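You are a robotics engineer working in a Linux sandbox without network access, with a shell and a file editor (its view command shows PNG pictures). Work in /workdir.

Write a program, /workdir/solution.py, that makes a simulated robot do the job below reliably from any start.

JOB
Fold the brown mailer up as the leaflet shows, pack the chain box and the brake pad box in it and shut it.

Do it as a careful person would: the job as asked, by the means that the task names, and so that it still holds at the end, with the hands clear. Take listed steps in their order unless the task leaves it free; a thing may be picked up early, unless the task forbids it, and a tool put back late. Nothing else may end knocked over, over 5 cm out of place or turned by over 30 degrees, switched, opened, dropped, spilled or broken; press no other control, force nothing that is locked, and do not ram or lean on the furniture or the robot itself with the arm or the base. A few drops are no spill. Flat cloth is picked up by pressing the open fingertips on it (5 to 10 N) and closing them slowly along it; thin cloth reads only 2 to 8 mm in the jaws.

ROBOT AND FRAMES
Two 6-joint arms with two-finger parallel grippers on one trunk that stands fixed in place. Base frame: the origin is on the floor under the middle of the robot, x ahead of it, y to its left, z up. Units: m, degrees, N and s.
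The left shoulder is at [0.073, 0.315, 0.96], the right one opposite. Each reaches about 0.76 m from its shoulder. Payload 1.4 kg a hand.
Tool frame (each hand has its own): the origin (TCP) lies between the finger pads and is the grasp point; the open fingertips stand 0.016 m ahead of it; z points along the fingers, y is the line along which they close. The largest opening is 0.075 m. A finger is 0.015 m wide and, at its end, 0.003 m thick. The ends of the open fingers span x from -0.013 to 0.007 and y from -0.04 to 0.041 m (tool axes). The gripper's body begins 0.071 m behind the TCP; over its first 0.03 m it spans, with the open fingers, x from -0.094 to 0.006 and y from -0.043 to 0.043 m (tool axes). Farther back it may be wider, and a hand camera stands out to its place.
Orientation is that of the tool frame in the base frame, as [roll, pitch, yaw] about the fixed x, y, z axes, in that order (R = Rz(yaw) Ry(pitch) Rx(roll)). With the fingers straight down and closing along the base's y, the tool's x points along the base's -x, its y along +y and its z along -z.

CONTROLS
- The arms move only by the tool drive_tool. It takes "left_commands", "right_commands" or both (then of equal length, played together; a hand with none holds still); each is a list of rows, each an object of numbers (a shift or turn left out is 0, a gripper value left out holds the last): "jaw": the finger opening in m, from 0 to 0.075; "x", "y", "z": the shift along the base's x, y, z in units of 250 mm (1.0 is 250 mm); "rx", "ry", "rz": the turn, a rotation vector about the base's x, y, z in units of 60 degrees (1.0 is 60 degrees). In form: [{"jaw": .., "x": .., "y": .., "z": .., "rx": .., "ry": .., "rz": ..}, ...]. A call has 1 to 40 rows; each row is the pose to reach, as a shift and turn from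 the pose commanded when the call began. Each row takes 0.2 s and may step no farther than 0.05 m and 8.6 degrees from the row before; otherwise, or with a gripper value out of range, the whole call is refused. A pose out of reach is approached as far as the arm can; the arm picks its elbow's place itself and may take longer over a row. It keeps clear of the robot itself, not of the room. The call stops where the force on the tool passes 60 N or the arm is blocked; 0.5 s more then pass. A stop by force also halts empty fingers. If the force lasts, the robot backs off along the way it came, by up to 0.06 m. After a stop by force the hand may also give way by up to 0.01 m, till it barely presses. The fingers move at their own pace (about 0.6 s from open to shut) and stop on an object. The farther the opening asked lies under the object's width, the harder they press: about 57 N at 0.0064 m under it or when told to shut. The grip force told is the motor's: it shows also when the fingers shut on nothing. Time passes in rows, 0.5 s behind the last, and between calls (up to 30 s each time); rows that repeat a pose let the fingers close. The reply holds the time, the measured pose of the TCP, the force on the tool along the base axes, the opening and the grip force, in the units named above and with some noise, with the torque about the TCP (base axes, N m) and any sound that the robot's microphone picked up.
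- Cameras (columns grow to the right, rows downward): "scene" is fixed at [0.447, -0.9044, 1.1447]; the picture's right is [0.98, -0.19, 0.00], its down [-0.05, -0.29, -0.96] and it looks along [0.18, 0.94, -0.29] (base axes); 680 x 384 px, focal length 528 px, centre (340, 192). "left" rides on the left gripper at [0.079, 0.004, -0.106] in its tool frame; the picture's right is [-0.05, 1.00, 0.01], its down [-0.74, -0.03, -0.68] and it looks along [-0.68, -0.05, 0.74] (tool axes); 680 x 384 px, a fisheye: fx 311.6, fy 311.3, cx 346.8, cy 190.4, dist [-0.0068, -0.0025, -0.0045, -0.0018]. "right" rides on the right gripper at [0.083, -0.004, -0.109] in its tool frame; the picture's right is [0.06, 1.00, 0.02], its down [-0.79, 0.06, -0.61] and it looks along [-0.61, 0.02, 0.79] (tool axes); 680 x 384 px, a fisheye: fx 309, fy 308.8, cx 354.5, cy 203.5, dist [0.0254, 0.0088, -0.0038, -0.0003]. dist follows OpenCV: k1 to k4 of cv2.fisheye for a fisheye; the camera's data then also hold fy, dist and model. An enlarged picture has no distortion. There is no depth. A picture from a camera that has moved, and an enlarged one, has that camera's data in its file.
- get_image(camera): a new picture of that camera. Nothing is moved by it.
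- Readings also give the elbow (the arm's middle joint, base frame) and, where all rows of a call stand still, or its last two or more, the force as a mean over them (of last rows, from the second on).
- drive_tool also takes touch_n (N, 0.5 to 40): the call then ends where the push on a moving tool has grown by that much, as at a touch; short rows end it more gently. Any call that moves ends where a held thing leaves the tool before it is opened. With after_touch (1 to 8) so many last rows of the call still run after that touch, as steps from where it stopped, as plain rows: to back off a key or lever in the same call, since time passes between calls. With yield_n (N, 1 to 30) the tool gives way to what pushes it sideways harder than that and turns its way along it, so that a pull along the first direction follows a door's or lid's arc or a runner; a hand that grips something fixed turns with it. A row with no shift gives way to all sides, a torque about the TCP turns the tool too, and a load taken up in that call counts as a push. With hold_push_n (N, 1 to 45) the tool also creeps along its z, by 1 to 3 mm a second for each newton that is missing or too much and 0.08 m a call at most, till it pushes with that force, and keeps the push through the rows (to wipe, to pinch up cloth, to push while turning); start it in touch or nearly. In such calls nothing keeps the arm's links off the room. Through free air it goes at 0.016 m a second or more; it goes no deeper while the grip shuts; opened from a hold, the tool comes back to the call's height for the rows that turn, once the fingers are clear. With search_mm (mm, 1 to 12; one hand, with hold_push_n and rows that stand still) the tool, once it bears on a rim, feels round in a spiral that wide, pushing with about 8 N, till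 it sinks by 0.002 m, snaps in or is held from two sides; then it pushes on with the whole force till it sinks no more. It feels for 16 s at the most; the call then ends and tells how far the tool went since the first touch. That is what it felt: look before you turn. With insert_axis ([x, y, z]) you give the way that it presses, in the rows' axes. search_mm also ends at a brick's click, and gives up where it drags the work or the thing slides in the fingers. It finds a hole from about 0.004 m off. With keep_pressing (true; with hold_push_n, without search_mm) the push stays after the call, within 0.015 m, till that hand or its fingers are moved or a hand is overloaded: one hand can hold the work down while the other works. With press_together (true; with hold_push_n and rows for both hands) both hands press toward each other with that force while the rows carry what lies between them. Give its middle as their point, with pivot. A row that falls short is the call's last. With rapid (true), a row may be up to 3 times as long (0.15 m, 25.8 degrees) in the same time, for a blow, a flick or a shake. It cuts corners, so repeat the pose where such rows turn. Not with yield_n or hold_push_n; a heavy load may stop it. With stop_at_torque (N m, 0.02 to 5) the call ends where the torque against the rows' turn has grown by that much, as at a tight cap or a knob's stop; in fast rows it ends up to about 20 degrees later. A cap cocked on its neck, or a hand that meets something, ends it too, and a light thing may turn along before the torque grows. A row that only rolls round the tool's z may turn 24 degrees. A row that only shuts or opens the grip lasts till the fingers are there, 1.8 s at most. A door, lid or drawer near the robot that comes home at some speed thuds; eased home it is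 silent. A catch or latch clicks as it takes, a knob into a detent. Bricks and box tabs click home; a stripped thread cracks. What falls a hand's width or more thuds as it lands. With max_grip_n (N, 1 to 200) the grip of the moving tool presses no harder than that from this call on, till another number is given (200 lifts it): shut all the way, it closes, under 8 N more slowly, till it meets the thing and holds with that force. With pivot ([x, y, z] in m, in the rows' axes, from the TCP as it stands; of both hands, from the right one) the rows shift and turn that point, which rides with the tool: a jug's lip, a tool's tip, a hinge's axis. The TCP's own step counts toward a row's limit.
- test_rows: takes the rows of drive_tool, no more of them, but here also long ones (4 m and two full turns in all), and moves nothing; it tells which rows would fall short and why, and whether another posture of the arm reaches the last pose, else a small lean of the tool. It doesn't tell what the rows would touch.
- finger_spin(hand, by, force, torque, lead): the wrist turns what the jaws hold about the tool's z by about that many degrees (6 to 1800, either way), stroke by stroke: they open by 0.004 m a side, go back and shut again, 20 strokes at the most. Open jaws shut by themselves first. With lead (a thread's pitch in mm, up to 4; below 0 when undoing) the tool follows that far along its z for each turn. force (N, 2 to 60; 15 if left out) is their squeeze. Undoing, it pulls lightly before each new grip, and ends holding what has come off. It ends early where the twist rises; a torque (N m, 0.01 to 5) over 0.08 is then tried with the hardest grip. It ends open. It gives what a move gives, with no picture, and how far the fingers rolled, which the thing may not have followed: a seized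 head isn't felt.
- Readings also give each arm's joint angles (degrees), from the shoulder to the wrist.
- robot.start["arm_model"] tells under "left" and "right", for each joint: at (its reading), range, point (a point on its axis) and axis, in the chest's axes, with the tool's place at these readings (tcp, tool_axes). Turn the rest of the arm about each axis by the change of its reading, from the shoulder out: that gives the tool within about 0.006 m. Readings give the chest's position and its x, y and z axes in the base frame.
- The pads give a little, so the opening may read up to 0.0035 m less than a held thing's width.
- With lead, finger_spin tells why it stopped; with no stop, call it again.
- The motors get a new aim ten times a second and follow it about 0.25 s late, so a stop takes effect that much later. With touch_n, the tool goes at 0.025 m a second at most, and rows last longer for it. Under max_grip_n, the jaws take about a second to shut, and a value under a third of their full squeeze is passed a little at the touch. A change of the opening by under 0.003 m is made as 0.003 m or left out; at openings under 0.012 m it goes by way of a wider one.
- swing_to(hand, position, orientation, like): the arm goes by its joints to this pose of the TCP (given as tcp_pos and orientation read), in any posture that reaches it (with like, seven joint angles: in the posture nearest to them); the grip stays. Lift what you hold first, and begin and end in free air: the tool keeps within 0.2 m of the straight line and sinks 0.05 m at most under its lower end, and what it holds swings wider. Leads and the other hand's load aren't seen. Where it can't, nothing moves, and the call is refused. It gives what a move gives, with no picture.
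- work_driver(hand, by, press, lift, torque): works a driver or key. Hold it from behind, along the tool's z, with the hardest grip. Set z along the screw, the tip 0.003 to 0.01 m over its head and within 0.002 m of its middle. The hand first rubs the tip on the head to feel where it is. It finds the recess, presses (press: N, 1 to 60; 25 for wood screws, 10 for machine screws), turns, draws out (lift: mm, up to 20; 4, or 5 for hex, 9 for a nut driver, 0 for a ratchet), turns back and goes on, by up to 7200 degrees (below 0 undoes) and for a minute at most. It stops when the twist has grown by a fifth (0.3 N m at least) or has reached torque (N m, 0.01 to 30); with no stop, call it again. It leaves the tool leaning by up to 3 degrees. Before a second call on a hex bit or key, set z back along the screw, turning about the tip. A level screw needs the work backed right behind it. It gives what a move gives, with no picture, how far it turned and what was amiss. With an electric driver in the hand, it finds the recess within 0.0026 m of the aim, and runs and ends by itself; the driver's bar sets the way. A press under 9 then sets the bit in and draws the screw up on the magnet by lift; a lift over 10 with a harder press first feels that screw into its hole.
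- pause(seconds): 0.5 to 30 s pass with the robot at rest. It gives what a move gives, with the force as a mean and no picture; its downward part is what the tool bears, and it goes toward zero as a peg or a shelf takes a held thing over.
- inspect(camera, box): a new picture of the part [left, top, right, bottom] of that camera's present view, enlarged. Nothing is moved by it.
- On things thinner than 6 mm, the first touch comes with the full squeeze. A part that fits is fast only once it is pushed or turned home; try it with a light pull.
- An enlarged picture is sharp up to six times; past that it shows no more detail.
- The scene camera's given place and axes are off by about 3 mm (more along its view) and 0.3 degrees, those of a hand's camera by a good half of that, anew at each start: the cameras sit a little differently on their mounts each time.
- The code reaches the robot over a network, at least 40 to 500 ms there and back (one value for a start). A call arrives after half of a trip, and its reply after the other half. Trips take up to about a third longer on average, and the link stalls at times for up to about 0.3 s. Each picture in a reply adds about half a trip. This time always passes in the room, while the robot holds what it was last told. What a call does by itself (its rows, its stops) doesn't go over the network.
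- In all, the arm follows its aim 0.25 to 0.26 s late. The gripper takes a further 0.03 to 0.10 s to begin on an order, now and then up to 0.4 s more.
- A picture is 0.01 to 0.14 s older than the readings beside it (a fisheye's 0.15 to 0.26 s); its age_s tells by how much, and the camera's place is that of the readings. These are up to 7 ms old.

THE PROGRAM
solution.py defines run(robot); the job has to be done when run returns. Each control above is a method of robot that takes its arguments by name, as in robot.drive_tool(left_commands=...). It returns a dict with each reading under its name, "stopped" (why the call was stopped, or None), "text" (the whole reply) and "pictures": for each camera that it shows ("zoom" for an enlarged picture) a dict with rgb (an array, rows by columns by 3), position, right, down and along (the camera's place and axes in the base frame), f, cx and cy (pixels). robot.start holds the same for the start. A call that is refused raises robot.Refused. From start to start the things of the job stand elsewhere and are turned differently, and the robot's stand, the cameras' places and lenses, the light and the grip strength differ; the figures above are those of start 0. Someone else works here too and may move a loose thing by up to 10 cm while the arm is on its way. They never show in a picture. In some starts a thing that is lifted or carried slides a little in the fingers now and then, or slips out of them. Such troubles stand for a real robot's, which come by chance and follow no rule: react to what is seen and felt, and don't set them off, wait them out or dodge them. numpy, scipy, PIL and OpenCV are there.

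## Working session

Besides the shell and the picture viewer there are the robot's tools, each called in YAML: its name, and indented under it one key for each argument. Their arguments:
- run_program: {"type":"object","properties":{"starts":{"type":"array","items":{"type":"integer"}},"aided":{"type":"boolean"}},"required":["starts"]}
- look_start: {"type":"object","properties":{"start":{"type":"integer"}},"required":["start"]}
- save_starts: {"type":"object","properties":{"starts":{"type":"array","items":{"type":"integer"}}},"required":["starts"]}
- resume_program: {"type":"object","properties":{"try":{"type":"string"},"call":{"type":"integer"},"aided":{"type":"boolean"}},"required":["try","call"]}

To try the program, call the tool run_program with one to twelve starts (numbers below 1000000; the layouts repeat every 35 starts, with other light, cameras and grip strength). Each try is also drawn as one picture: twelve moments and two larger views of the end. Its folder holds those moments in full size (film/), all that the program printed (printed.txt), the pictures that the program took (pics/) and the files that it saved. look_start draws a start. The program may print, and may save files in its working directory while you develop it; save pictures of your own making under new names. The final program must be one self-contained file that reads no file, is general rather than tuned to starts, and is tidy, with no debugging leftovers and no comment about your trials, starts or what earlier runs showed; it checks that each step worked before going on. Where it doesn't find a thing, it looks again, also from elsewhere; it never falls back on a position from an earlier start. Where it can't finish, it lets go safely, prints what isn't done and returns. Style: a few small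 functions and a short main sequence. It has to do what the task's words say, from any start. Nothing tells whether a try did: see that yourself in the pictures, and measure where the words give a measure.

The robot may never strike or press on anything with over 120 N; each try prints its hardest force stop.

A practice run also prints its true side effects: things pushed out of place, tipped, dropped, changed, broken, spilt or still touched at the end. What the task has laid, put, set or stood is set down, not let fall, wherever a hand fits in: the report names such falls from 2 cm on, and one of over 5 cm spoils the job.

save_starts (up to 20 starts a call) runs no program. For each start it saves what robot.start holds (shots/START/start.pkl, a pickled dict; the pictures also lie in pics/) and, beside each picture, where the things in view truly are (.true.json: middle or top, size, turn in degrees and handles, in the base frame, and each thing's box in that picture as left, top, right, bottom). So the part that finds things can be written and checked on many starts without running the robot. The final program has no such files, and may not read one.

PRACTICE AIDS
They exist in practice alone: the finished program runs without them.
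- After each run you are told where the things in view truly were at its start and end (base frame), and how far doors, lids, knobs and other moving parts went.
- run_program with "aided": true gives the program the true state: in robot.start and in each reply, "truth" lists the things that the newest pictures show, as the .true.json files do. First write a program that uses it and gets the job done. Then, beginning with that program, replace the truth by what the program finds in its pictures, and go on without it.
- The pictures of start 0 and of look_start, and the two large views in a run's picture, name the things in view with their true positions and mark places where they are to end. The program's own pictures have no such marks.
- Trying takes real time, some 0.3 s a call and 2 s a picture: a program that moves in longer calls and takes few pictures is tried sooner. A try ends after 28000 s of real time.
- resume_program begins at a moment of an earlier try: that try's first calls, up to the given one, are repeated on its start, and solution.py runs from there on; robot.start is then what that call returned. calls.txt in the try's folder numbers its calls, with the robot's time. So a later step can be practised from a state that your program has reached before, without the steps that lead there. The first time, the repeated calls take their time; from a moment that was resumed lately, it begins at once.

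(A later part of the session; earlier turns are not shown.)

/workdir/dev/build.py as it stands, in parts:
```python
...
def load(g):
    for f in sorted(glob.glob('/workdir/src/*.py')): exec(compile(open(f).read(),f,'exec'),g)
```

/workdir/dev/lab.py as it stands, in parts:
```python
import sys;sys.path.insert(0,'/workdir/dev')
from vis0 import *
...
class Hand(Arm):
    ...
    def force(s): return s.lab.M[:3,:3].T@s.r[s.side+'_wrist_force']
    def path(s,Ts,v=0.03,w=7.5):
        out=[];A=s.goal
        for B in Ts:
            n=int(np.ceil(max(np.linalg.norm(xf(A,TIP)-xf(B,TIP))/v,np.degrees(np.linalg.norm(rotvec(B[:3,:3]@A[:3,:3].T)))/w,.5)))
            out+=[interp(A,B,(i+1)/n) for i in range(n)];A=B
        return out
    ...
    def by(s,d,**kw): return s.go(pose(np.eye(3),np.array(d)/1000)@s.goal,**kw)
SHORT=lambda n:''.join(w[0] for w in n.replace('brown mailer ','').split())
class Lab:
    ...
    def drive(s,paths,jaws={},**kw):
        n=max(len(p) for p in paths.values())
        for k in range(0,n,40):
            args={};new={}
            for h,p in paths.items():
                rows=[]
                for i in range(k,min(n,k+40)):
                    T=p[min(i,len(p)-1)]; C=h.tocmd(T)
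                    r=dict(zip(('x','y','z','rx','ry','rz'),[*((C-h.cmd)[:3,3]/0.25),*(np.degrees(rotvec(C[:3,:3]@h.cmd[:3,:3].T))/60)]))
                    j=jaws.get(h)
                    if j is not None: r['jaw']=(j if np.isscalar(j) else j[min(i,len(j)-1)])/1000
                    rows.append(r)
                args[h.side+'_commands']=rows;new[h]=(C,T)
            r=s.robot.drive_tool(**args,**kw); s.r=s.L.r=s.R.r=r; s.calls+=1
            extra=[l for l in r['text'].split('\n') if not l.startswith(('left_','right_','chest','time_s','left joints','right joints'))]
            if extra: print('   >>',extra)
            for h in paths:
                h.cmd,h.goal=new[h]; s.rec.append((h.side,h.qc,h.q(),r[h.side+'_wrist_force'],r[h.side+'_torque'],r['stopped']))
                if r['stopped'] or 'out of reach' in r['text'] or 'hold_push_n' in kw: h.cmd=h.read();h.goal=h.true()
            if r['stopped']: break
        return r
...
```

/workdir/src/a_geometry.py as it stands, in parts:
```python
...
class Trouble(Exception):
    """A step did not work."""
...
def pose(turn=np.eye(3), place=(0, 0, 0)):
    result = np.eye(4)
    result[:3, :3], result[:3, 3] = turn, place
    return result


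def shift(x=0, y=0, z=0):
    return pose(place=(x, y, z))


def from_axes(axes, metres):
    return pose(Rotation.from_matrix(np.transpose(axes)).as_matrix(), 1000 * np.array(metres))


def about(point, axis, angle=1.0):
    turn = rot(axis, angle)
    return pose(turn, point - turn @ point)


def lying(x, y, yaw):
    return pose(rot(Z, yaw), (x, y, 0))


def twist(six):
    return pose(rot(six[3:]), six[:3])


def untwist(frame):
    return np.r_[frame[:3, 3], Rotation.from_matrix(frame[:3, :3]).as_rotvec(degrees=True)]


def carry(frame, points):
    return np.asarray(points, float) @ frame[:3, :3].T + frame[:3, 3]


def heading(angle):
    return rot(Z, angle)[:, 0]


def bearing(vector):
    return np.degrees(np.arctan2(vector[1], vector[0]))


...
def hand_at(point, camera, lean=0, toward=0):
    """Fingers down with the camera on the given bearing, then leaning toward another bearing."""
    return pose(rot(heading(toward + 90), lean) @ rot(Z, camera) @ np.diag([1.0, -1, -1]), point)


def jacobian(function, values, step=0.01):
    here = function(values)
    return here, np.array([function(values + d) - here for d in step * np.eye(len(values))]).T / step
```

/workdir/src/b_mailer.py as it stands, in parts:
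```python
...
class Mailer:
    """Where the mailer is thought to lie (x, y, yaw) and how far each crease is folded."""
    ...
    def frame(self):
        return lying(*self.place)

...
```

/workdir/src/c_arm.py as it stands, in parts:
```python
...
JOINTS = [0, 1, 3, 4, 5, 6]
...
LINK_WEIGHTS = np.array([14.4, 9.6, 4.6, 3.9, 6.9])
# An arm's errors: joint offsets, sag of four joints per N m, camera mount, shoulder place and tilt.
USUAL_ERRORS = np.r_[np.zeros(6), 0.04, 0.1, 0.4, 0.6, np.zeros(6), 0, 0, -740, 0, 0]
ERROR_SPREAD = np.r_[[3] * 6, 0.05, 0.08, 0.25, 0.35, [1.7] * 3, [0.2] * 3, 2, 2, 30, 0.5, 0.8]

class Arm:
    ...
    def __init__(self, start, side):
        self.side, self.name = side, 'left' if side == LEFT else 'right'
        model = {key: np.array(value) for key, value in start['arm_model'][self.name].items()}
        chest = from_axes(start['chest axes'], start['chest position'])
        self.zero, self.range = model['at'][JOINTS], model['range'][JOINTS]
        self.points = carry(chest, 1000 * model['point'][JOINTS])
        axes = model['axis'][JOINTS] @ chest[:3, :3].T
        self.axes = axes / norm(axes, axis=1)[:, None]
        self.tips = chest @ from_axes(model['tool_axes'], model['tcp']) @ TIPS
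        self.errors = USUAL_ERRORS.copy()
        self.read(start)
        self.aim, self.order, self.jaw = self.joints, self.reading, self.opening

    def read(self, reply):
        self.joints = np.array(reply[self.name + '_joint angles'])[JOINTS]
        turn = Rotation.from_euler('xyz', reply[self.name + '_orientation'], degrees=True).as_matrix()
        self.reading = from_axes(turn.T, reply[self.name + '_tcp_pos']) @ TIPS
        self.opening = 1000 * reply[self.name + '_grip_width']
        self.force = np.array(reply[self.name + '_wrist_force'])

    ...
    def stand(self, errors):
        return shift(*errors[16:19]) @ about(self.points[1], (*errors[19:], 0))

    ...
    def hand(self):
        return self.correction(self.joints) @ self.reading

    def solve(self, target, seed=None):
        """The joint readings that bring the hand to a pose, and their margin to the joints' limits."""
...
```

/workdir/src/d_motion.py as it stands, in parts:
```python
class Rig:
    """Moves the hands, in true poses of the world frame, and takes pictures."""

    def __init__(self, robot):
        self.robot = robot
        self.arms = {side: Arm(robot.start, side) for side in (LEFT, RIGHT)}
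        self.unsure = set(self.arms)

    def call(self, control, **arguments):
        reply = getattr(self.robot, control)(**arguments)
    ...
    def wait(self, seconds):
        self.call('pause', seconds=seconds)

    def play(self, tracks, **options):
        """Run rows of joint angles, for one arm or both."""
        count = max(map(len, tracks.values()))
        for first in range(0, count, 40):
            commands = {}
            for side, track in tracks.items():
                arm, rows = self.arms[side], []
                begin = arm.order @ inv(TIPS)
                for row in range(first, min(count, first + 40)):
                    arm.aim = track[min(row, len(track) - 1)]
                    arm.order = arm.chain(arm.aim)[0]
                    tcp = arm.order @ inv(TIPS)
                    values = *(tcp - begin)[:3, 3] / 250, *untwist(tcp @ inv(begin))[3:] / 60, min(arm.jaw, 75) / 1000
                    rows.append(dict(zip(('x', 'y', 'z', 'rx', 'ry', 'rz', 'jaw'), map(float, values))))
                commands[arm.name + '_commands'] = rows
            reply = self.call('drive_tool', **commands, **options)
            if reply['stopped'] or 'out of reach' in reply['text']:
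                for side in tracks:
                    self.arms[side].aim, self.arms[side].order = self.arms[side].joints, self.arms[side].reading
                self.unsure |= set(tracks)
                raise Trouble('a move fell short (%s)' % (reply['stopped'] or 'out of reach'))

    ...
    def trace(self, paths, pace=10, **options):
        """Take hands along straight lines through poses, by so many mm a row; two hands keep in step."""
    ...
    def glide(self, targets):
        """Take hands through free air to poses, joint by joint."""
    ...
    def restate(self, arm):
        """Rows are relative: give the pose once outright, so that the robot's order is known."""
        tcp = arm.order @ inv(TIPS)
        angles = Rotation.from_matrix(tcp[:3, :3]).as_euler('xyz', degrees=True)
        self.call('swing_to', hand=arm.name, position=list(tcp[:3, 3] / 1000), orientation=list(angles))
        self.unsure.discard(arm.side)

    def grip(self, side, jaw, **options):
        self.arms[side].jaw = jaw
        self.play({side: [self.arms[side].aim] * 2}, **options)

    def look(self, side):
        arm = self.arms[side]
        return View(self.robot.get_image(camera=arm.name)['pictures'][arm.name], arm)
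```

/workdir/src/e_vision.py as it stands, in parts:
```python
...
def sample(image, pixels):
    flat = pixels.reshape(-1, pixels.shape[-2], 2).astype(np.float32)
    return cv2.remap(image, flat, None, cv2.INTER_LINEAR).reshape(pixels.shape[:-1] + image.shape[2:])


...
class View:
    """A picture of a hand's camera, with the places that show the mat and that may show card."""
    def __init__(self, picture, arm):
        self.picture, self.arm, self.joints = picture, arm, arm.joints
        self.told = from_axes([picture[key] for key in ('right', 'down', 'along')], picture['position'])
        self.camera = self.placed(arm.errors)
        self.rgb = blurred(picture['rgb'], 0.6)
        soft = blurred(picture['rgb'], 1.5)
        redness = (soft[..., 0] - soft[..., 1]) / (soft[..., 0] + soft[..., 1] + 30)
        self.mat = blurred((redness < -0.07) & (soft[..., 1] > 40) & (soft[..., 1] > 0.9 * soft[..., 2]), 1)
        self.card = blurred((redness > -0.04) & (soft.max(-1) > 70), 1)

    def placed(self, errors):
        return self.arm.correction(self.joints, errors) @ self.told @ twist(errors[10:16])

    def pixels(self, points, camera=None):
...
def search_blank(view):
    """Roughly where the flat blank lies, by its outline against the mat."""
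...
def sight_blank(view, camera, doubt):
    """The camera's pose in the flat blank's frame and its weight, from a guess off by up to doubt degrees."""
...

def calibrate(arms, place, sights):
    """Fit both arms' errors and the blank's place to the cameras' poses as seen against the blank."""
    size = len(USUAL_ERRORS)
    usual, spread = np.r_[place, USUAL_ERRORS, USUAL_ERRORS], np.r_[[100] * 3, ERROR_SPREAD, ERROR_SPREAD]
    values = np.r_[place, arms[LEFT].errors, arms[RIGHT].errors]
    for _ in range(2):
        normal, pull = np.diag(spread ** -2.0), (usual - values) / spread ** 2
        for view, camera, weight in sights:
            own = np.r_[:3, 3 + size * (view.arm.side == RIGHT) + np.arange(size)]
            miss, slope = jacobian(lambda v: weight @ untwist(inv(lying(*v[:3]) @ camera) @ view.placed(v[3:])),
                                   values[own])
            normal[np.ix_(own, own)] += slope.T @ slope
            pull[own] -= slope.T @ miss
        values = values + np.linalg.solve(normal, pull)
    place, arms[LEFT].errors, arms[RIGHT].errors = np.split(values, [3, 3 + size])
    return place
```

```bash
cd /workdir/src && python - <<'E'
s=open('c_arm.py').read()
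s=s.replace("""# An arm's errors: joint offsets, sag of four joints per N m, camera mount, shoulder place and tilt.
USUAL_ERRORS = np.r_[np.zeros(6), 0.04, 0.1, 0.4, 0.6, np.zeros(6), 0, 0, -740, 0, 0]
ERROR_SPREAD = np.r_[[3] * 6, 0.05, 0.08, 0.25, 0.35, [1.7] * 3, [0.2] * 3, 2, 2, 30, 0.5, 0.8]""",
"""# An arm's errors: joint offsets, sag of four joints per N m, camera tilt, place over the mat, shoulder tilt.
USUAL_ERRORS = np.r_[np.zeros(6), 0.04, 0.13, 0.45, 0.9, 0, 0, 0, 0, 0, -740, 0, -0.7]
ERROR_SPREAD = np.r_[[2.5] * 6, 0.04, 0.07, 0.15, 0.25, [0.15] * 3, 1.5, 1.5, 30, 0.3, 0.5]""")
s=s.replace("shift(*errors[16:19]) @ about(self.points[1], (*errors[19:], 0))","shift(*errors[13:16]) @ about(self.points[1], (*errors[16:], 0))")
s=s.replace("""        self.aim, self.order, self.jaw = self.joints, self.reading, self.opening
""","""        self.aim, self.order, self.jaw = self.joints, self.reading, self.opening
        lens = start['pictures'][self.name]
        self.mount = inv(self.reading) @ from_axes([lens['right'], lens['down'], lens['along']], lens['position'])
""")
open('c_arm.py','w').write(s)
s=open('e_vision.py').read()
s=s.replace("""        self.picture, self.arm, self.joints = picture, arm, arm.joints
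        self.told = from_axes([picture[key] for key in ('right', 'down', 'along')], picture['position'])
""","""        self.picture, self.arm, self.joints, self.reading = picture, arm, arm.joints, arm.reading
""")
s=s.replace("@ self.told @ twist(errors[10:16])","@ self.reading @ pose(rot(errors[10:13])) @ self.arm.mount")
s=s.replace("def calibrate(",'''def align_camera(arm, views):
    """Correct the camera's place on the hand by where it shows the open fingertips."""
    tips, found = np.array([(4.2, -39.2, -1), (4.2, 39.2, -1)]), []
    mean, steps = np.mean([view.rgb[..., 1] for view in views], 0), np.arange(-10, 10, 0.125)
    for guess in views[0].pixels(tips, arm.mount):
        patch = guess + np.stack(np.meshgrid(steps, steps + 3), -1)
        shades = sample(mean, patch)
        found.append(patch[2 * shades < np.median(shades[:40]) + np.percentile(shades, 2)][:400].mean(0))
    miss, slope = jacobian(lambda move: (views[0].pixels(tips, arm.mount @ shift(*move)) - found).ravel(), np.zeros(3))
    move = -np.linalg.lstsq(slope, miss, rcond=None)[0]
    if norm(move) < 9:
        arm.mount = arm.mount @ shift(*move)


def calibrate(''')
open('e_vision.py','w').write(s)
s=open('d_motion.py').read()
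s=s.replace("""        arm = self.arms[side]
        return View(""","""        arm = self.arms[side]
        self.wait(0.5)
        return View(""")
s=s.replace("""    def grip(self""","""    def park(self, *sides):
        self.glide({side: hand_at((290, -430 * side, 200), 180 + 30 * side) for side in sides})

    def grip(self""")
open('d_motion.py','w').write(s)
E
cat > f_survey.py <<'E'
def viewpoint(arm, attitude, target, distance):
    """The hand's pose, turned as given, from which its camera sees the target just above the fingers."""
    return shift(*(target - carry(attitude @ arm.mount, (0, -0.2 * distance, distance)))) @ attitude


def survey_poses(arm, mailer, count=9):
    """Poses from which the blank is in view, as different from each other as the arm allows."""
    random, found = np.random.default_rng(0), []
    middle = carry(mailer.frame, (0, 50, 0))
    home = bearing(arm.points[0] - middle)
    for _ in range(400):
        roll, lean, tilt, distance = random.uniform((-100, -10, -45, 260), (100, 55, 45, 400))
        attitude = pose(rot(heading(home), tilt)) @ hand_at((0, 0, 0), home + roll, lean, home)
        target = viewpoint(arm, attitude, middle, distance)
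        parts = carry(target, [(0, 0, 0), (100, 0, -130), (-45, 0, -190)])
        if parts[:, 2].min() > 110 and parts[:, 0].min() > 230 and parts[:, 0].max() < mailer.place[0] + 180:
            joints, margin = arm.solve(target)
            if margin > 6 and (arm.side * parts[:, 1]).max() < 190:
                found.append((joints * (3, 2, 1, 1.5, 1.5, 0.7), target))
    chosen = found[:1]
    while 0 < len(chosen) < count:
        chosen.append(max(found, key=lambda new: min(norm(new[0] - old[0]) for old in chosen)))
    return [target for joints, target in sorted(chosen, key=lambda entry: entry[0][5])]


def spot_blank(rig, side):
    """Look for the flat blank from one place after another."""
    arm = rig.arms[side]
    for y, turn in ((250, 50), (120, 25), (330, 70), (0, 0)):
        rig.glide({side: hand_at((300, -y * side, 220), 180 + turn * side, 5, 180)})
        view = rig.look(side)
        place = search_blank(view)
        sight = sight_blank(view, inv(lying(*place)) @ view.camera, 4)
        if sight:
            return place, (view, *sight)
    raise Trouble('the flat mailer is not to be seen')


def survey(rig):
    """Find the flat blank and, with it as the pattern, each arm's errors."""
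    sights = []
    for side, arm in rig.arms.items():
        rig.park(-side)
        guess, sight = spot_blank(rig, side)
        place = calibrate(rig.arms, place if sights else guess, sights + [sight])
        sights.append(sight)
        for number, target in enumerate(survey_poses(arm, Mailer(place))):
            rig.glide({side: target})
            view = rig.look(side)
            sight = sight_blank(view, inv(lying(*place)) @ view.camera, 6 if number < 3 else 2)
            if sight:
                sights.append((view, *sight))
                place = calibrate(rig.arms, place, sights)
        align_camera(arm, [view for view, *_ in sights if view.arm is arm])
    place = calibrate(rig.arms, place, sights)
    return Mailer(place), sights


E
cat > /workdir/dev/harness.py <<'E'
import sys,pickle,time,glob,os,copy
sys.path.insert(0,'/workdir/dev');import build;build.load(globals())
np.set_printoptions(precision=1,suppress=True,linewidth=220)
SHORT=lambda n:''.join(w[0] for w in n.replace('brown mailer ','').split())
class H: pass
class Proxy:
    def __init__(s,robot): s._r=robot; s.start=robot.start; s.Refused=robot.Refused; H.n=0; H.last=robot.start; H.truth={}; H.shots=0;s.note(robot.start)
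    def note(s,r):
        if 'time_s' in r: H.t=r['time_s']
        H.truth={t['name']:t for t in r.get('truth',[])}
    def __getattr__(s,name):
        f=getattr(s._r,name)
        def g(**kw):
            r=f(**kw); H.n+=1; H.last=r; s.note(r)
            if name in('drive_tool','pause','swing_to'):
                extra=[l for l in r['text'].split('\n') if not l.startswith(('left_','right_','chest','time_s','left joints','right joints')) and l.strip()]
                if extra: print(f'  >>#{H.n}',' | '.join(extra)[:260])
            return r
        return g
_look=Rig.look
def look(self,side):
    v=_look(self,side)
    m=getattr(H,'m',None)
    pickle.dump(dict(pic=v.picture,camera=v.camera,side=side,truth=H.truth,G=getattr(H,'G',None),place=m and m.place,angles=m and dict(m.angles),hands={k:(a.hand,a.opening,a.joints) for k,a in self.arms.items()},tag=getattr(H,'tag','')),open(f'v{H.n:04d}.pkl','wb'))
    v.n=H.n
    return v
Rig.look=look
def tpose(t): return lying(*1000*np.array(t['centre'][:2]),t['yaw'])
def flat(T): return np.r_[T[:2,3],bearing(T[:,0])]
def true_place(name='brown mailer'):
    return flat(H.G@tpose(H.truth[name]))
def sync(m=None):
    m=m or H.m
    if 'brown mailer' in H.truth: m.place=true_place()
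    for n,t in H.truth.items():
        k=n.replace('brown mailer ','')
        if k in m.angles and 'now' in t: m.angles[k]=t['now']
def state():
    out=''
    if 'brown mailer' in H.truth: out=f"M{flat(inv(H.m.frame)@lying(*true_place()))}"+(f" tilt{H.truth['brown mailer']['tilt']}" if H.truth['brown mailer'].get('tilt') else '')
    return out+' '+' '.join(f"{SHORT(n)}={t['now']:.0f}" for n,t in sorted(H.truth.items()) if abs(t.get('now',0))>.5)
def log(msg,*sides):
    F=inv(H.m.frame);o=[]
    for s in sides:
        a=H.rig.arms[s];o.append(f"{a.name[0]}{(F@a.hand)[:3,3]} e{(F@(a.hand-a.goal))[:3,3]} F{(F[:3,:3]@a.force).round().astype(int)} w{a.opening:.1f}")
    print(f'#{H.n} {msg}',*o,state())
def mark(name):
    H.rig.wait(.5); os.makedirs('/workdir/ck',exist_ok=True)
    key=np.r_[H.t,H.rig.arms[LEFT].joints,H.rig.arms[RIGHT].joints]
    d={k:v for k,v in H.rig.__dict__.items() if k!='robot'}
    pickle.dump((key,d,H.m,{k:getattr(H,k,None) for k in('n','G','scene','z0','extra')}),open(f'/workdir/ck/{H.t:.0f}_{H.n}_{abs(hash(key.tobytes()))%9999}.pkl','wb'))
    print(f'CK {name} call {H.n} t={H.t}')
def begin(robot):
    p=Proxy(robot)
    if robot.start['time_s']>1:
        rig=Rig.__new__(Rig);rig.robot=p;H.rig=rig
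        key=np.r_[H.t,np.array(robot.start['left_joint angles'])[JOINTS],np.array(robot.start['right_joint angles'])[JOINTS]]
        C=[pickle.load(open(f,'rb')) for f in glob.glob('/workdir/ck/*.pkl') if abs(float(os.path.basename(f).split('_')[0])-H.t)<20]
        k,d,H.m,h=min(C,key=lambda c:norm(c[0]-key));print('resume mismatch',norm(k-key).round(2))
        rig.__dict__.update(d)
        for a,b in h.items(): setattr(H,a,b)
        return rig,H.m
    rig=H.rig=Rig(p);H.scene={k:v for k,v in robot.start['pictures']['scene'].items() if k!='rgb'};H.m=None
    m,sights=survey(rig);H.m=m;H.sights=sights;H.G=np.eye(4);H.z0=740
    if 'brown mailer' in H.truth: H.G=m.frame@inv(tpose(H.truth['brown mailer']));H.z0=1000*H.truth['brown mailer']['foot_top_z'][0]
    E=np.array([(m.frame@c@inv(v.arm.mount)-v.placed(v.arm.errors)@inv(v.arm.mount))[:3,3] for v,c,w in sights])
    print('survey',len(sights),m.place,'res',E.std(0).round(2).tolist(),'G',flat(H.G),'cpu',round(time.process_time()))
    return rig,m
def save(im,msg=''):
    im=np.ascontiguousarray(im[...,::-1]).astype('uint8'); cv2.putText(im,f'{H.shots} {msg}',(5,20),0,.6,(0,255,255),2); cv2.imwrite(f's{H.shots:03d}.png',im); H.shots+=1
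def shot(msg='',P=(0,20,50),half=150):
    sc=H.scene;d=(carry(inv(H.G)@H.m.frame,P)+H.z0*Z)/1000-sc['position'];z=d@sc['along'];u=sc['cx']+sc['f']*(d@sc['right'])/z;v=sc['cy']+sc['f']*(d@sc['down'])/z;w=sc['f']*half/1000/z
    save(H.rig.robot.inspect(camera='scene',box=[u-w,v-w,u+w,v+w])['pictures']['zoom']['rgb'],msg)
def peek(side,msg=''): save(H.rig.look(side).picture['rgb'],msg)
E
cat > /workdir/solution.py <<'E'
import sys;sys.path.insert(0,'/workdir/dev')
from harness import *
def run(robot):
    rig,m=begin(robot)
    rig.park(RIGHT)
    mark('surveyed')
    for s in (LEFT,RIGHT):
        a=rig.arms[s];a.jaw=0
        for P in ((0,0),(s*60,30)):
            home=bearing(a.points[0]-m.frame[:3,3]);p=carry(m.frame,(*P,3))
            at=lambda z:hand_at(p+z*Z,home,10,home)
            rig.glide({s:at(100)});rig.trace({s:[at(6)]})
            o=[]
            for z in (3,0,-3,-6,-9):
                rig.trace({s:[at(z)]});o.append((round(a.hand[2,3]-3,1),round(a.force[2])))
            print(s,P,np.array(o).T.tolist());rig.trace({s:[at(100)]},30)
        rig.park(s)
E
cat /workdir/runs/012_start1/calls.txt | head -5 | cut -c1-200
```

```text
1 1.8 s drive_tool
2 2.9 s drive_tool
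3 4.3 s drive_tool
4 6.6 s drive_tool
5 7.7 s drive_tool
```

run_program:
  starts: [11,24,30,4]
  aided: true

```text
start 11: the program ran to its end; ended at 159 s after 106 calls; force stops 0; side effects: none; picture: runs/013_start11/film.png
truly, at the start (base frame, m): brown mailer middle [0.388, 0.0, 0.743], turned -80.0 degrees; chain box middle [0.465, 0.323, 0.751], turned -77.0 degrees; brown mailer inside top [0.392, 0.001, 0.745], turned -80.0 degrees; brake pad box middle [0.444, -0.307, 0.75], turned -68.0 degrees; brown mailer left front ear middle [0.285, 0.097, 0.743], turned to -0.0 degrees (shut 90.0, open 0.0); brown mailer left wall top middle [0.359, 0.157, 0.743], turned to 0.0 degrees (shut 90.0, open 0.0); brown mailer left outer wall middle [0.366, 0.123, 0.743], turned to -0.0 degrees (shut 90.0, open 0.0); brown mailer left inner wall middle [0.353, 0.191, 0.743], turned to 0.0 degrees (shut 90.0, open 0.0); brown mailer left back ear middle [0.45, 0.127, 0.743], turned to 0.0 degrees (shut 90.0, open 0.0); brown mailer front wall middle [0.305, -0.015, 0.743], turned to 0.0 degrees (shut 90.0, open 0.0); brown mailer back wall middle [0.473, 0.016, 0.743], turned to -0.0 degrees (shut 90.0, open 0.0); brown mailer left lid wing middle [0.536, 0.135, 0.743], turned to 0.0 degrees (shut 90.0, open 0.0); brown mailer right front ear middle [0.326, -0.127, 0.743], turned to -0.0 degrees (shut 90.0, open 0.0); brown mailer lid middle [0.555, 0.031, 0.743], turned to -0.0 degrees (shut 90.0, open 0.0); brown mailer right outer wall middle [0.411, -0.123, 0.743], turned to -0.0 degrees (shut 90.0, open 0.0); brown mailer right back ear middle [0.492, -0.096, 0.743], turned to 0.0 degrees (shut 90.0, open 0.0)
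truly, at the end (base frame, m): brown mailer middle [0.388, 0.0, 0.743], turned -80.0 degrees; chain box middle [0.465, 0.323, 0.751], turned -77.0 degrees; brown mailer inside top [0.392, 0.001, 0.745], turned -80.0 degrees; brake pad box middle [0.444, -0.307, 0.75], turned -68.0 degrees; brown mailer left inner wall middle [0.353, 0.191, 0.743], turned to 0.0 degrees (shut 90.0, open 0.0); brown mailer left wall top middle [0.359, 0.157, 0.743], turned to -0.0 degrees (shut 90.0, open 0.0); brown mailer right inner wall middle [0.424, -0.191, 0.743], turned to -0.0 degrees (shut 90.0, open 0.0); brown mailer left outer wall middle [0.366, 0.123, 0.743], turned to -0.0 degrees (shut 90.0, open 0.0); brown mailer right wall top middle [0.417, -0.157, 0.743], turned to -0.0 degrees (shut 90.0, open 0.0); brown mailer right front ear middle [0.326, -0.127, 0.743], turned to 0.0 degrees (shut 90.0, open 0.0); brown mailer left back ear middle [0.45, 0.127, 0.743], turned to 0.0 degrees (shut 90.0, open 0.0); brown mailer left front ear middle [0.285, 0.097, 0.743], turned to -0.0 degrees (shut 90.0, open 0.0); brown mailer right outer wall middle [0.411, -0.123, 0.743], turned to 0.0 degrees (shut 90.0, open 0.0); brown mailer left lid wing middle [0.536, 0.135, 0.743], turned to 0.0 degrees (shut 90.0, open 0.0)
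truly, parts that move: brown mailer left front ear turns from 90 (shut) to 0 (open) degrees: -0 at the start, -0 to -0 on the way, -0 at the end; brown mailer left wall top turns from 90 (shut) to 0 (open) degrees: 0 at the start, 0 to 0 on the way, -0 at the end; brown mailer left outer wall turns from 90 (shut) to 0 (open) degrees: -0 at the start, -0 to -0 on the way, -0 at the end; brown mailer left inner wall turns from 90 (shut) to 0 (open) degrees: 0 at the start, 0 to 0 on the way, 0 at the end; brown mailer left back ear turns from 90 (shut) to 0 (open) degrees: 0 at the start, 0 to 0 on the way, 0 at the end; brown mailer front wall turns from 90 (shut) to 0 (open) degrees: 0 at the start, 0 to 0 on the way, 0 at the end; brown mailer back wall turns from 90 (shut) to 0 (open) degrees: -0 at the start, -0 to -0 on the way, 0 at the end; brown mailer left lid wing turns from 90 (shut) to 0 (open) degrees: 0 at the start, 0 to 0 on the way, 0 at the end
survey 20 [381.6  14.7 -76.9] res [3.65, 2.43, 0.88] G [-5.8 -6.5  3.1] cpu 7
CK surveyed call 72 t=105.5
-1 (0, 0) [[4.6, 1.1, -1.9, -2.5, -3.3], [0.0, 1.0, 2.0, 5.0, 11.0]]
-1 (-60, 30) [[2.4, -0.2, -2.1, -2.9, -4.1], [1.0, 0.0, 3.0, 7.0, 13.0]]
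1 (0, 0) [[4.4, 0.7, -0.9, -1.2, -1.9], [1.0, 1.0, 4.0, 6.0, 12.0]]
1 (60, 30) [[4.9, 1.3, -0.6, -1.2, -1.9], [2.0, 0.0, 2.0, 6.0, 13.0]]

start 24: the program crashed; ended at 139 s after 95 calls; force stops 0; side effects: none; picture: runs/013_start24/film.png
truly, at the start (base frame, m): brown mailer middle [0.466, 0.01, 0.749], turned -93.0 degrees; chain box middle [0.536, 0.38, 0.757], turned -96.0 degrees; brown mailer inside top [0.47, 0.009, 0.75], turned -93.0 degrees; brake pad box middle [0.469, -0.284, 0.756], turned 110.0 degrees; brown mailer left front ear middle [0.387, 0.127, 0.749], turned to -0.0 degrees (shut 90.0, open 0.0); brown mailer left wall top middle [0.473, 0.169, 0.749], turned to 0.0 degrees (shut 90.0, open 0.0); brown mailer left inner wall middle [0.474, 0.204, 0.749], turned to 0.0 degrees (shut 90.0, open 0.0); brown mailer left outer wall middle [0.471, 0.134, 0.749], turned to -0.0 degrees (shut 90.0, open 0.0); brown mailer right front ear middle [0.377, -0.1, 0.749], turned to -0.0 degrees (shut 90.0, open 0.0); brown mailer front wall middle [0.381, 0.013, 0.749], turned to 0.0 degrees (shut 90.0, open 0.0); brown mailer right outer wall middle [0.46, -0.115, 0.749], turned to -0.0 degrees (shut 90.0, open 0.0); brown mailer right wall top middle [0.459, -0.15, 0.749], turned to 0.0 degrees (shut 90.0, open 0.0); brown mailer right inner wall middle [0.457, -0.184, 0.749], turned to 0.0 degrees (shut 90.0, open 0.0); brown mailer left back ear middle [0.555, 0.12, 0.749], turned to 0.0 degrees (shut 90.0, open 0.0); brown mailer right back ear middle [0.545, -0.108, 0.749], turned to 0.0 degrees (shut 90.0, open 0.0); brown mailer back wall middle [0.551, 0.006, 0.749], turned to -0.0 degrees (shut 90.0, open 0.0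)
truly, at the end (base frame, m): brown mailer middle [0.466, 0.01, 0.749], turned -93.0 degrees; chain box middle [0.536, 0.38, 0.757], turned -96.0 degrees; brown mailer inside top [0.47, 0.009, 0.75], turned -93.0 degrees; brake pad box middle [0.469, -0.284, 0.756], turned 110.0 degrees; brown mailer left inner wall middle [0.474, 0.204, 0.749], turned to -0.0 degrees (shut 90.0, open 0.0); brown mailer left wall top middle [0.473, 0.169, 0.749], turned to -0.0 degrees (shut 90.0, open 0.0); brown mailer left front ear middle [0.387, 0.127, 0.749], turned to 0.0 degrees (shut 90.0, open 0.0); brown mailer right inner wall middle [0.457, -0.184, 0.749], turned to 0.0 degrees (shut 90.0, open 0.0); brown mailer left outer wall middle [0.471, 0.134, 0.749], turned to 0.0 degrees (shut 90.0, open 0.0); brown mailer right wall top middle [0.459, -0.15, 0.749], turned to 0.0 degrees (shut 90.0, open 0.0); brown mailer right front ear middle [0.377, -0.1, 0.749], turned to -0.0 degrees (shut 90.0, open 0.0); brown mailer right outer wall middle [0.46, -0.115, 0.749], turned to -0.0 degrees (shut 90.0, open 0.0); brown mailer left back ear middle [0.555, 0.12, 0.749], turned to 0.0 degrees (shut 90.0, open 0.0)
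truly, parts that move: brown mailer left front ear turns from 90 (shut) to 0 (open) degrees: -0 at the start, -0 to -0 on the way, 0 at the end; brown mailer left wall top turns from 90 (shut) to 0 (open) degrees: 0 at the start, 0 to 0 on the way, -0 at the end; brown mailer left inner wall turns from 90 (shut) to 0 (open) degrees: 0 at the start, 0 to 0 on the way, -0 at the end; brown mailer left outer wall turns from 90 (shut) to 0 (open) degrees: -0 at the start, -0 to -0 on the way, 0 at the end; brown mailer right front ear turns from 90 (shut) to 0 (open) degrees: -0 at the start, -0 to -0 on the way, -0 at the end; brown mailer front wall turns from 90 (shut) to 0 (open) degrees: 0 at the start, 0 to 0 on the way, -0 at the end; brown mailer right outer wall turns from 90 (shut) to 0 (open) degrees: -0 at the start, -0 to -0 on the way, -0 at the end; brown mailer right wall top turns from 90 (shut) to 0 (open) degrees: 0 at the start, 0 to 0 on the way, 0 at the end
survey 20 [466.2  27.9 -89.7] res [1.98, 0.82, 0.56] G [ 1.5 -9.1  3.3] cpu 8
CK surveyed call 78 t=113.2
-1 (0, 0) [[5.2, 1.8, -2.1, -3.4, -4.1], [1.0, 1.0, 1.0, 3.0, 5.0]]
-1 (-60, 30) [[4.5, 1.2, -0.9, -3.6, -3.9], [1.0, 1.0, 1.0, 6.0, 7.0]]
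Traceback (most recent call last):
  File "solution.py", line 12, in run
    rig.glide({s:at(100)});rig.trace({s:[at(6)]})
    ~~~~~~~~~^^^^^^^^^^^^^
  File "/workdir/src/d_motion.py", line 64, in glide
    arm, end = self.arms[side], self.joints_for(side, target)
                                ~~~~~~~~~~~~~~~^^^^^^^^^^^^^^
  File "/workdir/src/d_motion.py", line 43, in joints_for
    raise Trouble('a place is out of reach for the %s hand' % self.arms[side].name)
harness.Trouble: a place is out of reach for the right hand

start 30: the program ran to its end; ended at 139 s after 109 calls; force stops 0; side effects: none; picture: runs/013_start30/film.png
truly, at the start (base frame, m): brown mailer middle [0.339, 0.12, 0.749], turned -49.0 degrees; chain box middle [0.353, 0.384, 0.757], turned 65.0 degrees; brown mailer inside top [0.342, 0.122, 0.751], turned -49.0 degrees; brake pad box middle [0.411, -0.309, 0.756], turned -107.0 degrees; brown mailer left back ear middle [0.329, 0.261, 0.749], turned to 0.0 degrees (shut 90.0, open 0.0); brown mailer left wall top middle [0.235, 0.241, 0.749], turned to -0.0 degrees (shut 90.0, open 0.0); brown mailer left outer wall middle [0.258, 0.215, 0.749], turned to -0.0 degrees (shut 90.0, open 0.0); brown mailer left inner wall middle [0.213, 0.267, 0.749], turned to 0.0 degrees (shut 90.0, open 0.0); brown mailer left lid wing middle [0.399, 0.31, 0.749], turned to 0.0 degrees (shut 90.0, open 0.0); brown mailer back wall middle [0.404, 0.176, 0.749], turned to -0.0 degrees (shut 90.0, open 0.0); brown mailer left front ear middle [0.201, 0.151, 0.749], turned to -0.0 degrees (shut 90.0, open 0.0); brown mailer lid middle [0.468, 0.23, 0.749], turned to -0.0 degrees (shut 90.0, open 0.0); brown mailer front wall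 middle [0.274, 0.064, 0.749], turned to 0.0 degrees (shut 90.0, open 0.0); brown mailer tuck flap middle [0.528, 0.282, 0.749], turned to -0.0 degrees (shut 90.0, open 0.0); brown mailer right back ear middle [0.477, 0.088, 0.749], turned to 0.0 degrees (shut 90.0, open 0.0); brown mailer right lid wing middle [0.536, 0.15, 0.749], turned to 0.0 degrees (shut 90.0, open 0.0)
truly, at the end (base frame, m): brown mailer middle [0.339, 0.12, 0.749], turned -49.0 degrees; chain box middle [0.353, 0.384, 0.757], turned 65.0 degrees; brown mailer inside top [0.342, 0.122, 0.751], turned -49.0 degrees; brake pad box middle [0.411, -0.309, 0.756], turned -107.0 degrees; brown mailer left lid wing middle [0.399, 0.31, 0.749], turned to 0.0 degrees (shut 90.0, open 0.0); brown mailer left back ear middle [0.329, 0.261, 0.749], turned to 0.0 degrees (shut 90.0, open 0.0); brown mailer left inner wall middle [0.213, 0.267, 0.749], turned to -0.0 degrees (shut 90.0, open 0.0); brown mailer left wall top middle [0.235, 0.241, 0.749], turned to -0.0 degrees (shut 90.0, open 0.0); brown mailer left outer wall middle [0.258, 0.215, 0.749], turned to 0.0 degrees (shut 90.0, open 0.0); brown mailer lid middle [0.468, 0.23, 0.749], turned to 0.0 degrees (shut 90.0, open 0.0); brown mailer tuck flap middle [0.529, 0.282, 0.749], turned to -0.0 degrees (shut 90.0, open 0.0); brown mailer back wall middle [0.404, 0.176, 0.749], turned to -0.0 degrees (shut 90.0, open 0.0); brown mailer left front ear middle [0.201, 0.151, 0.749], turned to 0.0 degrees (shut 90.0, open 0.0); red towel middle [0.614, 0.602, 0.764], its own corners [[0.65, 0.543, 0.749], [0.706, 0.617, 0.749], [0.525, 0.632, 0.749], [0.54, 0.472, 0.749]], 35% lying open; club jersey middle [0.693, -0.44, 0.783], its own corners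 (two of the hem, then the upper outer ends) [[0.613, -0.434, 0.75], [0.689, -0.417, 0.749], [0.707, -0.539, 0.749], [0.635, -0.366, 0.751]], the middle of its top edge [0.784, -0.495, 0.749], 17% lying open; brown mailer right lid wing middle [0.536, 0.15, 0.749], turned to 0.0 degrees (shut 90.0, open 0.0)
truly, parts that move: brown mailer left back ear turns from 90 (shut) to 0 (open) degrees: 0 at the start, 0 to 0 on the way, 0 at the end; brown mailer left wall top turns from 90 (shut) to 0 (open) degrees: -0 at the start, -0 to -0 on the way, -0 at the end; brown mailer left outer wall turns from 90 (shut) to 0 (open) degrees: -0 at the start, -0 to -0 on the way, 0 at the end; brown mailer left inner wall turns from 90 (shut) to 0 (open) degrees: 0 at the start, 0 to 0 on the way, -0 at the end; brown mailer left lid wing turns from 90 (shut) to 0 (open) degrees: 0 at the start, 0 to 0 on the way, 0 at the end; brown mailer back wall turns from 90 (shut) to 0 (open) degrees: -0 at the start, -0 to -0 on the way, -0 at the end; brown mailer left front ear turns from 90 (shut) to 0 (open) degrees: -0 at the start, -0 to -0 on the way, 0 at the end; brown mailer lid turns from 90 (shut) to 0 (open) degrees: -0 at the start, -0 to -0 on the way, 0 at the end
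survey 20 [324.5 118.6 -49.9] res [0.74, 1.47, 0.52] G [-16.4   4.   -0.9] cpu 7
CK surveyed call 75 t=91.5
-1 (0, 0) [[3.5, 1.1, -0.6, -1.4, -2.1], [2.0, 1.0, 6.0, 14.0, 25.0]]
-1 (-60, 30) [[3.0, 0.4, -1.0, -1.5, -2.3], [1.0, 0.0, 8.0, 19.0, 28.0]]
1 (0, 0) [[4.2, 1.0, -1.6, -2.4, -2.9], [0.0, 0.0, 3.0, 5.0, 10.0]]
1 (60, 30) [[3.3, 1.2, -1.4, -2.2, -3.1], [1.0, 1.0, 2.0, 6.0, 10.0]]

start 4: the program crashed; ended at 58 s after 46 calls; force stops 0; side effects: none; picture: runs/013_start4/film.png
truly, at the start (base frame, m): brown mailer middle [0.471, 0.008, 0.748], turned -140.0 degrees; chain box middle [0.49, 0.37, 0.756], turned -120.0 degrees; brown mailer inside top [0.474, 0.005, 0.749], turned -140.0 degrees; brake pad box middle [0.481, -0.361, 0.755], turned 24.0 degrees; brown mailer right inner wall middle [0.322, -0.116, 0.748], turned to -0.0 degrees (shut 90.0, open 0.0); brown mailer right lid wing middle [0.499, -0.19, 0.748], turned to 0.0 degrees (shut 90.0, open 0.0)
truly, at the end (base frame, m): brown mailer middle [0.471, 0.008, 0.748], turned -140.0 degrees; chain box middle [0.49, 0.37, 0.756], turned -120.0 degrees; brown mailer inside top [0.474, 0.005, 0.749], turned -140.0 degrees; brake pad box middle [0.481, -0.361, 0.755], turned 24.0 degrees; brown mailer right front ear middle [0.33, 0.0, 0.748], turned to -0.0 degrees (shut 90.0, open 0.0); brown mailer right outer wall middle [0.375, -0.072, 0.748], turned to -0.0 degrees (shut 90.0, open 0.0); brown mailer right wall top middle [0.348, -0.094, 0.748], turned to -0.0 degrees (shut 90.0, open 0.0); brown mailer right inner wall middle [0.322, -0.116, 0.748], turned to -0.0 degrees (shut 90.0, open 0.0); brown mailer front wall middle [0.417, 0.073, 0.748],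 turned to 0.0 degrees (shut 90.0, open 0.0); brown mailer right back ear middle [0.437, -0.13, 0.748], turned to 0.0 degrees (shut 90.0, open 0.0); brown mailer back wall middle [0.526, -0.058, 0.748], turned to -0.0 degrees (shut 90.0, open 0.0); brown mailer left front ear middle [0.505, 0.145, 0.748], turned to -0.0 degrees (shut 90.0, open 0.0); brown mailer right lid wing middle [0.499, -0.19, 0.748], turned to 0.0 degrees (shut 90.0, open 0.0); brown mailer left outer wall middle [0.567, 0.088, 0.748], turned to -0.0 degrees (shut 90.0, open 0.0); brown mailer lid middle [0.579, -0.123, 0.748], turned to -0.0 degrees (shut 90.0, open 0.0); brown mailer left back ear middle [0.612, 0.016, 0.748], turned to 0.0 degrees (shut 90.0, open 0.0)
truly, parts that move: brown mailer right inner wall turns from 90 (shut) to 0 (open) degrees: -0 at the start, -0 to -0 on the way, -0 at the end; brown mailer right lid wing turns from 90 (shut) to 0 (open) degrees: 0 at the start, 0 to 0 on the way, 0 at the end; brown mailer right back ear turns from 90 (shut) to 0 (open) degrees: 0 at the start, 0 to 0 on the way, 0 at the end; brown mailer right wall top turns from 90 (shut) to 0 (open) degrees: -0 at the start, -0 to -0 on the way, -0 at the end; brown mailer right outer wall turns from 90 (shut) to 0 (open) degrees: -0 at the start, -0 to -0 on the way, -0 at the end; brown mailer front wall turns from 90 (shut) to 0 (open) degrees: 0 at the start, 0 to 0 on the way, 0 at the end; brown mailer left front ear turns from 90 (shut) to 0 (open) degrees: -0 at the start, -0 to -0 on the way, -0 at the end; brown mailer right front ear turns from 90 (shut) to 0 (open) degrees: -0 at the start, -0 to -0 on the way, -0 at the end
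Traceback (most recent call last):
  File "solution.py", line 4, in run
    rig,m=begin(robot)
          ~~~~~^^^^^^^
  File "/workdir/dev/harness.py", line 64, in begin
    m,sights=survey(rig);H.m=m;H.sights=sights;H.G=np.eye(4);H.z0=740
             ~~~~~~^^^^^
  File "/workdir/src/f_survey.py", line 44, in survey
    guess, sight = spot_blank(rig, side)
                   ~~~~~~~~~~^^^^^^^^^^^
  File "/workdir/src/f_survey.py", line 36, in spot_blank
    raise Trouble('the flat mailer is not to be seen')
harness.Trouble: the flat mailer is not to be seen
```

```bash
cd /workdir && sed -i "s/dict(pic=v.picture,camera=v.camera,/dict(pic=v.picture,camera=v.camera,reading=v.reading,/" dev/harness.py && cat > dev/off.py <<'E'
import sys,pickle,time,glob,os;sys.path.insert(0,'/workdir/dev');import build;build.load(globals())
np.set_printoptions(precision=2,suppress=True,linewidth=220)
def load_views(run,arms=None,pat='v*'):
    st=int(run.split('start')[1])
    if arms is None:
        s=pickle.load(open(f'/workdir/shots/{st%35}/start.pkl','rb'));arms={k:Arm(s,k) for k in (LEFT,RIGHT)}
    V=[]
    for f in sorted(glob.glob(f'/workdir/runs/{run}/{pat}.pkl')):
        d=pickle.load(open(f,'rb'));a=arms[d['side']];p=d['pic'];a.joints=d['hands'][d['side']][2]
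        a.reading=d.get('reading',from_axes([p['right'],p['down'],p['along']],p['position'])@inv(a.mount))
        v=View(p,a);v.d=d;v.n=int(os.path.basename(f)[1:5]);V.append(v)
    return arms,V
def sheet(ims,c=2,k=1,f='/tmp/s.png'):
    ims=[np.ascontiguousarray(i).astype('uint8') for i in ims]
    while len(ims)%c: ims.append(ims[0]*0)
    im=np.vstack([np.hstack(ims[i:i+c]) for i in range(0,len(ims),c)])[...,::-1]
    cv2.imwrite(f,cv2.resize(im,None,fx=k,fy=k,interpolation=cv2.INTER_AREA))
def dots(im,u,col=(255,0,0),r=1):
    im=np.ascontiguousarray(im).copy()
    for p in u:
        if abs(p).max()<3000: cv2.circle(im,tuple(np.round(p).astype(int).tolist()),r,col,-1)
    return im
E
cat > /tmp/t4.py <<'E'
import sys;sys.path.insert(0,'/workdir/dev')
from off import *
ims=[]
arms,V=load_views('013_start11');S=[];place=search_blank(V[0])
for i,v in enumerate(V):
    v.camera=v.placed(v.arm.errors)
    o=sight_blank(v,inv(lying(*(search_blank(v) if i%10==0 else place)))@v.camera,6)
    S.append((v,*o));place=calibrate(arms,place,S)
for a in arms.values(): align_camera(a,[v for v in V if v.arm is a])
place=calibrate(arms,place,S);R=[]
for v,c,w in S:
    e=untwist(inv(lying(*place)@c)@v.placed(v.arm.errors));print(v.n,v.joints.round(),e,norm(w@e).round(1));R.append(norm(e[:3]))
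for i in np.argsort(R)[-2:]: v,c,w=S[i];ims.append(dots(v.picture['rgb'],v.pixels(BLANK_EDGE+3*Z,c)))
for a in arms.values(): print(a.errors)
arms,V=load_views('013_start4')
for v in V[-4:]:
    p=search_blank(v);print(p);ims.append(dots(v.picture['rgb'],v.pixels(carry(lying(*p),BLANK_EDGE))))
sheet(ims)
E
python /tmp/t4.py
```

```text
Traceback (most recent call last):
  File "/tmp/t4.py", line 8, in <module>
    S.append((v,*o));place=calibrate(arms,place,S)
             ^^^^^^
TypeError: Value after * must be an iterable, not NoneType
```

View /tmp/s.png

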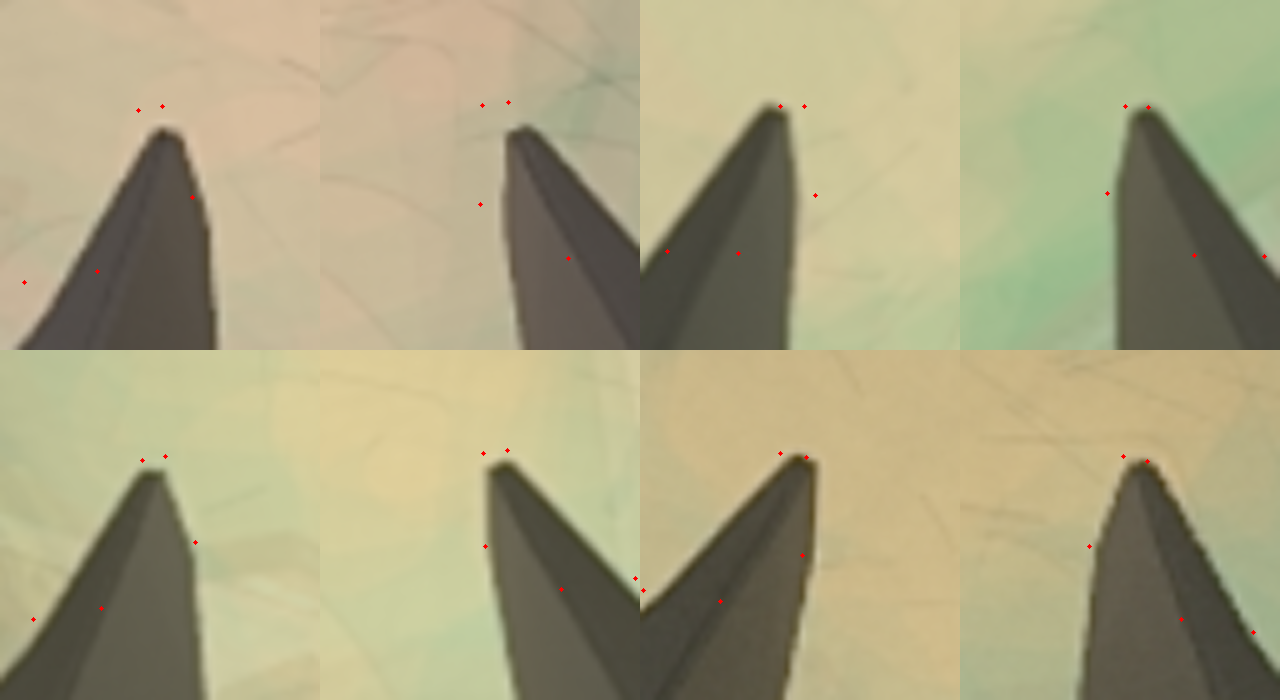

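```bash
cd /workdir && cat > /tmp/t4.py <<'E'
import sys;sys.path.insert(0,'/workdir/dev')
from off import *
ims=[]
arms,V=load_views('013_start11');S=[];place=search_blank(V[0])
for i,v in enumerate(V):
    v.camera=v.placed(v.arm.errors);n=sum(x[0].arm is v.arm for x in S)
    p=search_blank(v) if n==0 else place
    o=sight_blank(v,inv(lying(*p))@v.camera,4 if n==0 else 6)
    if o is None: print('miss',v.n,p);continue
    S.append((v,*o));place=calibrate(arms,place,S)
for a in arms.values(): align_camera(a,[v for v in V if v.arm is a])
place=calibrate(arms,place,S);R=[]
for v,c,w in S:
    e=untwist(inv(lying(*place)@c)@v.placed(v.arm.errors));print(v.n,v.joints.round(),e,norm(w@e).round(1));R.append(norm(e[:3]))
for i in np.argsort(R)[-2:]: v,c,w=S[i];ims.append(dots(v.picture['rgb'],v.pixels(BLANK_EDGE+3*Z,c)))
for a in arms.values(): print(a.errors)
arms,V=load_views('013_start4')
for v in V[-4:-2]:
    p=search_blank(v);print(p);ims.append(dots(v.picture['rgb'],v.pixels(carry(lying(*p),BLANK_EDGE))))
sheet(ims)
E
rm /tmp/s.png; python /tmp/t4.py
```

```text
miss 6 [500. -20. -55.]
miss 9 [520.   8. 135.]
12 [  3.  -8. 112.  70.  90. -67.] [-2.05 -1.06 -3.51  0.13 -0.21  0.38] 8.3
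15 [ 49.   8. 142. -16. 105. -98.] [1.98 3.22 1.76 0.18 0.15 0.11] 10.4
18 [ 34.  25.  87.  49.  89. -89.] [-0.78  2.15  1.76 -0.15 -0.11  0.23] 8.6
21 [  5. -12. 145.   9.  61. -89.] [-0.38  0.71 -0.7  -0.3   0.02  0.14] 5.8
24 [ 62.  60.  48.  77. 127. -66.] [-1.31  5.18 -1.31  0.26  0.04  0.47] 12.8
27 [ -4.  39.  82.  75.  49. -24.] [ 0.46 -0.39 -0.32  0.54 -0.28 -0.15] 9.1
30 [ 44.  53.  49.  76. 100.  18.] [2.62 0.8  1.56 0.23 0.34 0.09] 10.7
33 [  6.  22. 124.  19.  42.  45.] [ 0.99 -0.5   0.73  0.45 -0.2   0.14] 6.9
36 [20. 60. 47. 80. 61. 63.] [-3.82 16.01  3.77 -0.04  0.32 -1.08] 41.8
39 [32. 26. 76. 66. 76. 87.] [ 2.57 -1.79 -2.31  0.24 -0.01  0.26] 10.6
43 [ 18.  -2. 107.  70.  91. -32.] [ 0.46  0.27 -0.82  0.01 -0.13 -0.02] 2.0
46 [  -1.   18.  116.   31.   49. -109.] [ 0.11 -0.26 -0.98 -0.03  0.01  0.01] 2.6
49 [ 26.  41.  64.  70.  79. -88.] [-1.74 -0.07 -0.47 -0.01  0.1   0.1 ] 3.0
52 [ 22.   1. 118.  40.  80. -60.] [ 0.54  0.06 -0.49  0.03 -0.03  0.07] 2.1
55 [ 48.   8. 130.  12. 108. -41.] [ 0.29 -0.2  -0.05  0.04  0.05 -0.  ] 1.5
58 [ -0.  40.  79.  80.  49. -26.] [ 0.68  0.22 -0.01  0.09 -0.07  0.15] 2.6
61 [ 52.  48.  65.  71. 114.   4.] [ 0.57  0.75  1.09  0.03 -0.07 -0.05] 2.6
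64 [17. 59. 52. 81. 53. 63.] [ 1.36 -1.5  -0.62 -0.13 -0.12 -0.12] 3.3
67 [ 13.  17. 134.   3.  45.  83.] [-0.28 -0.72 -0.18 -0.29  0.09  0.06] 2.9
70 [ 37.   5. 110.  42.  78. 100.] [-0.42 -1.04 -0.73  0.06  0.09 -0.11] 3.5
[  -2.95   -0.4    -1.53    7.17   -0.92    0.77    0.1     0.06    0.47   -0.28   -0.16   -0.06   -0.1     0.19    0.69 -753.86   -0.13   -0.39]
[   2.81    0.19   -0.14   -2.4     0.57    2.88    0.04    0.11    0.46    0.83   -0.12   -0.09    0.09   -0.19   -0.69 -741.23    0.02   -0.83]
[ 484.    4. -145.]
[516.  -4. 100.]
```

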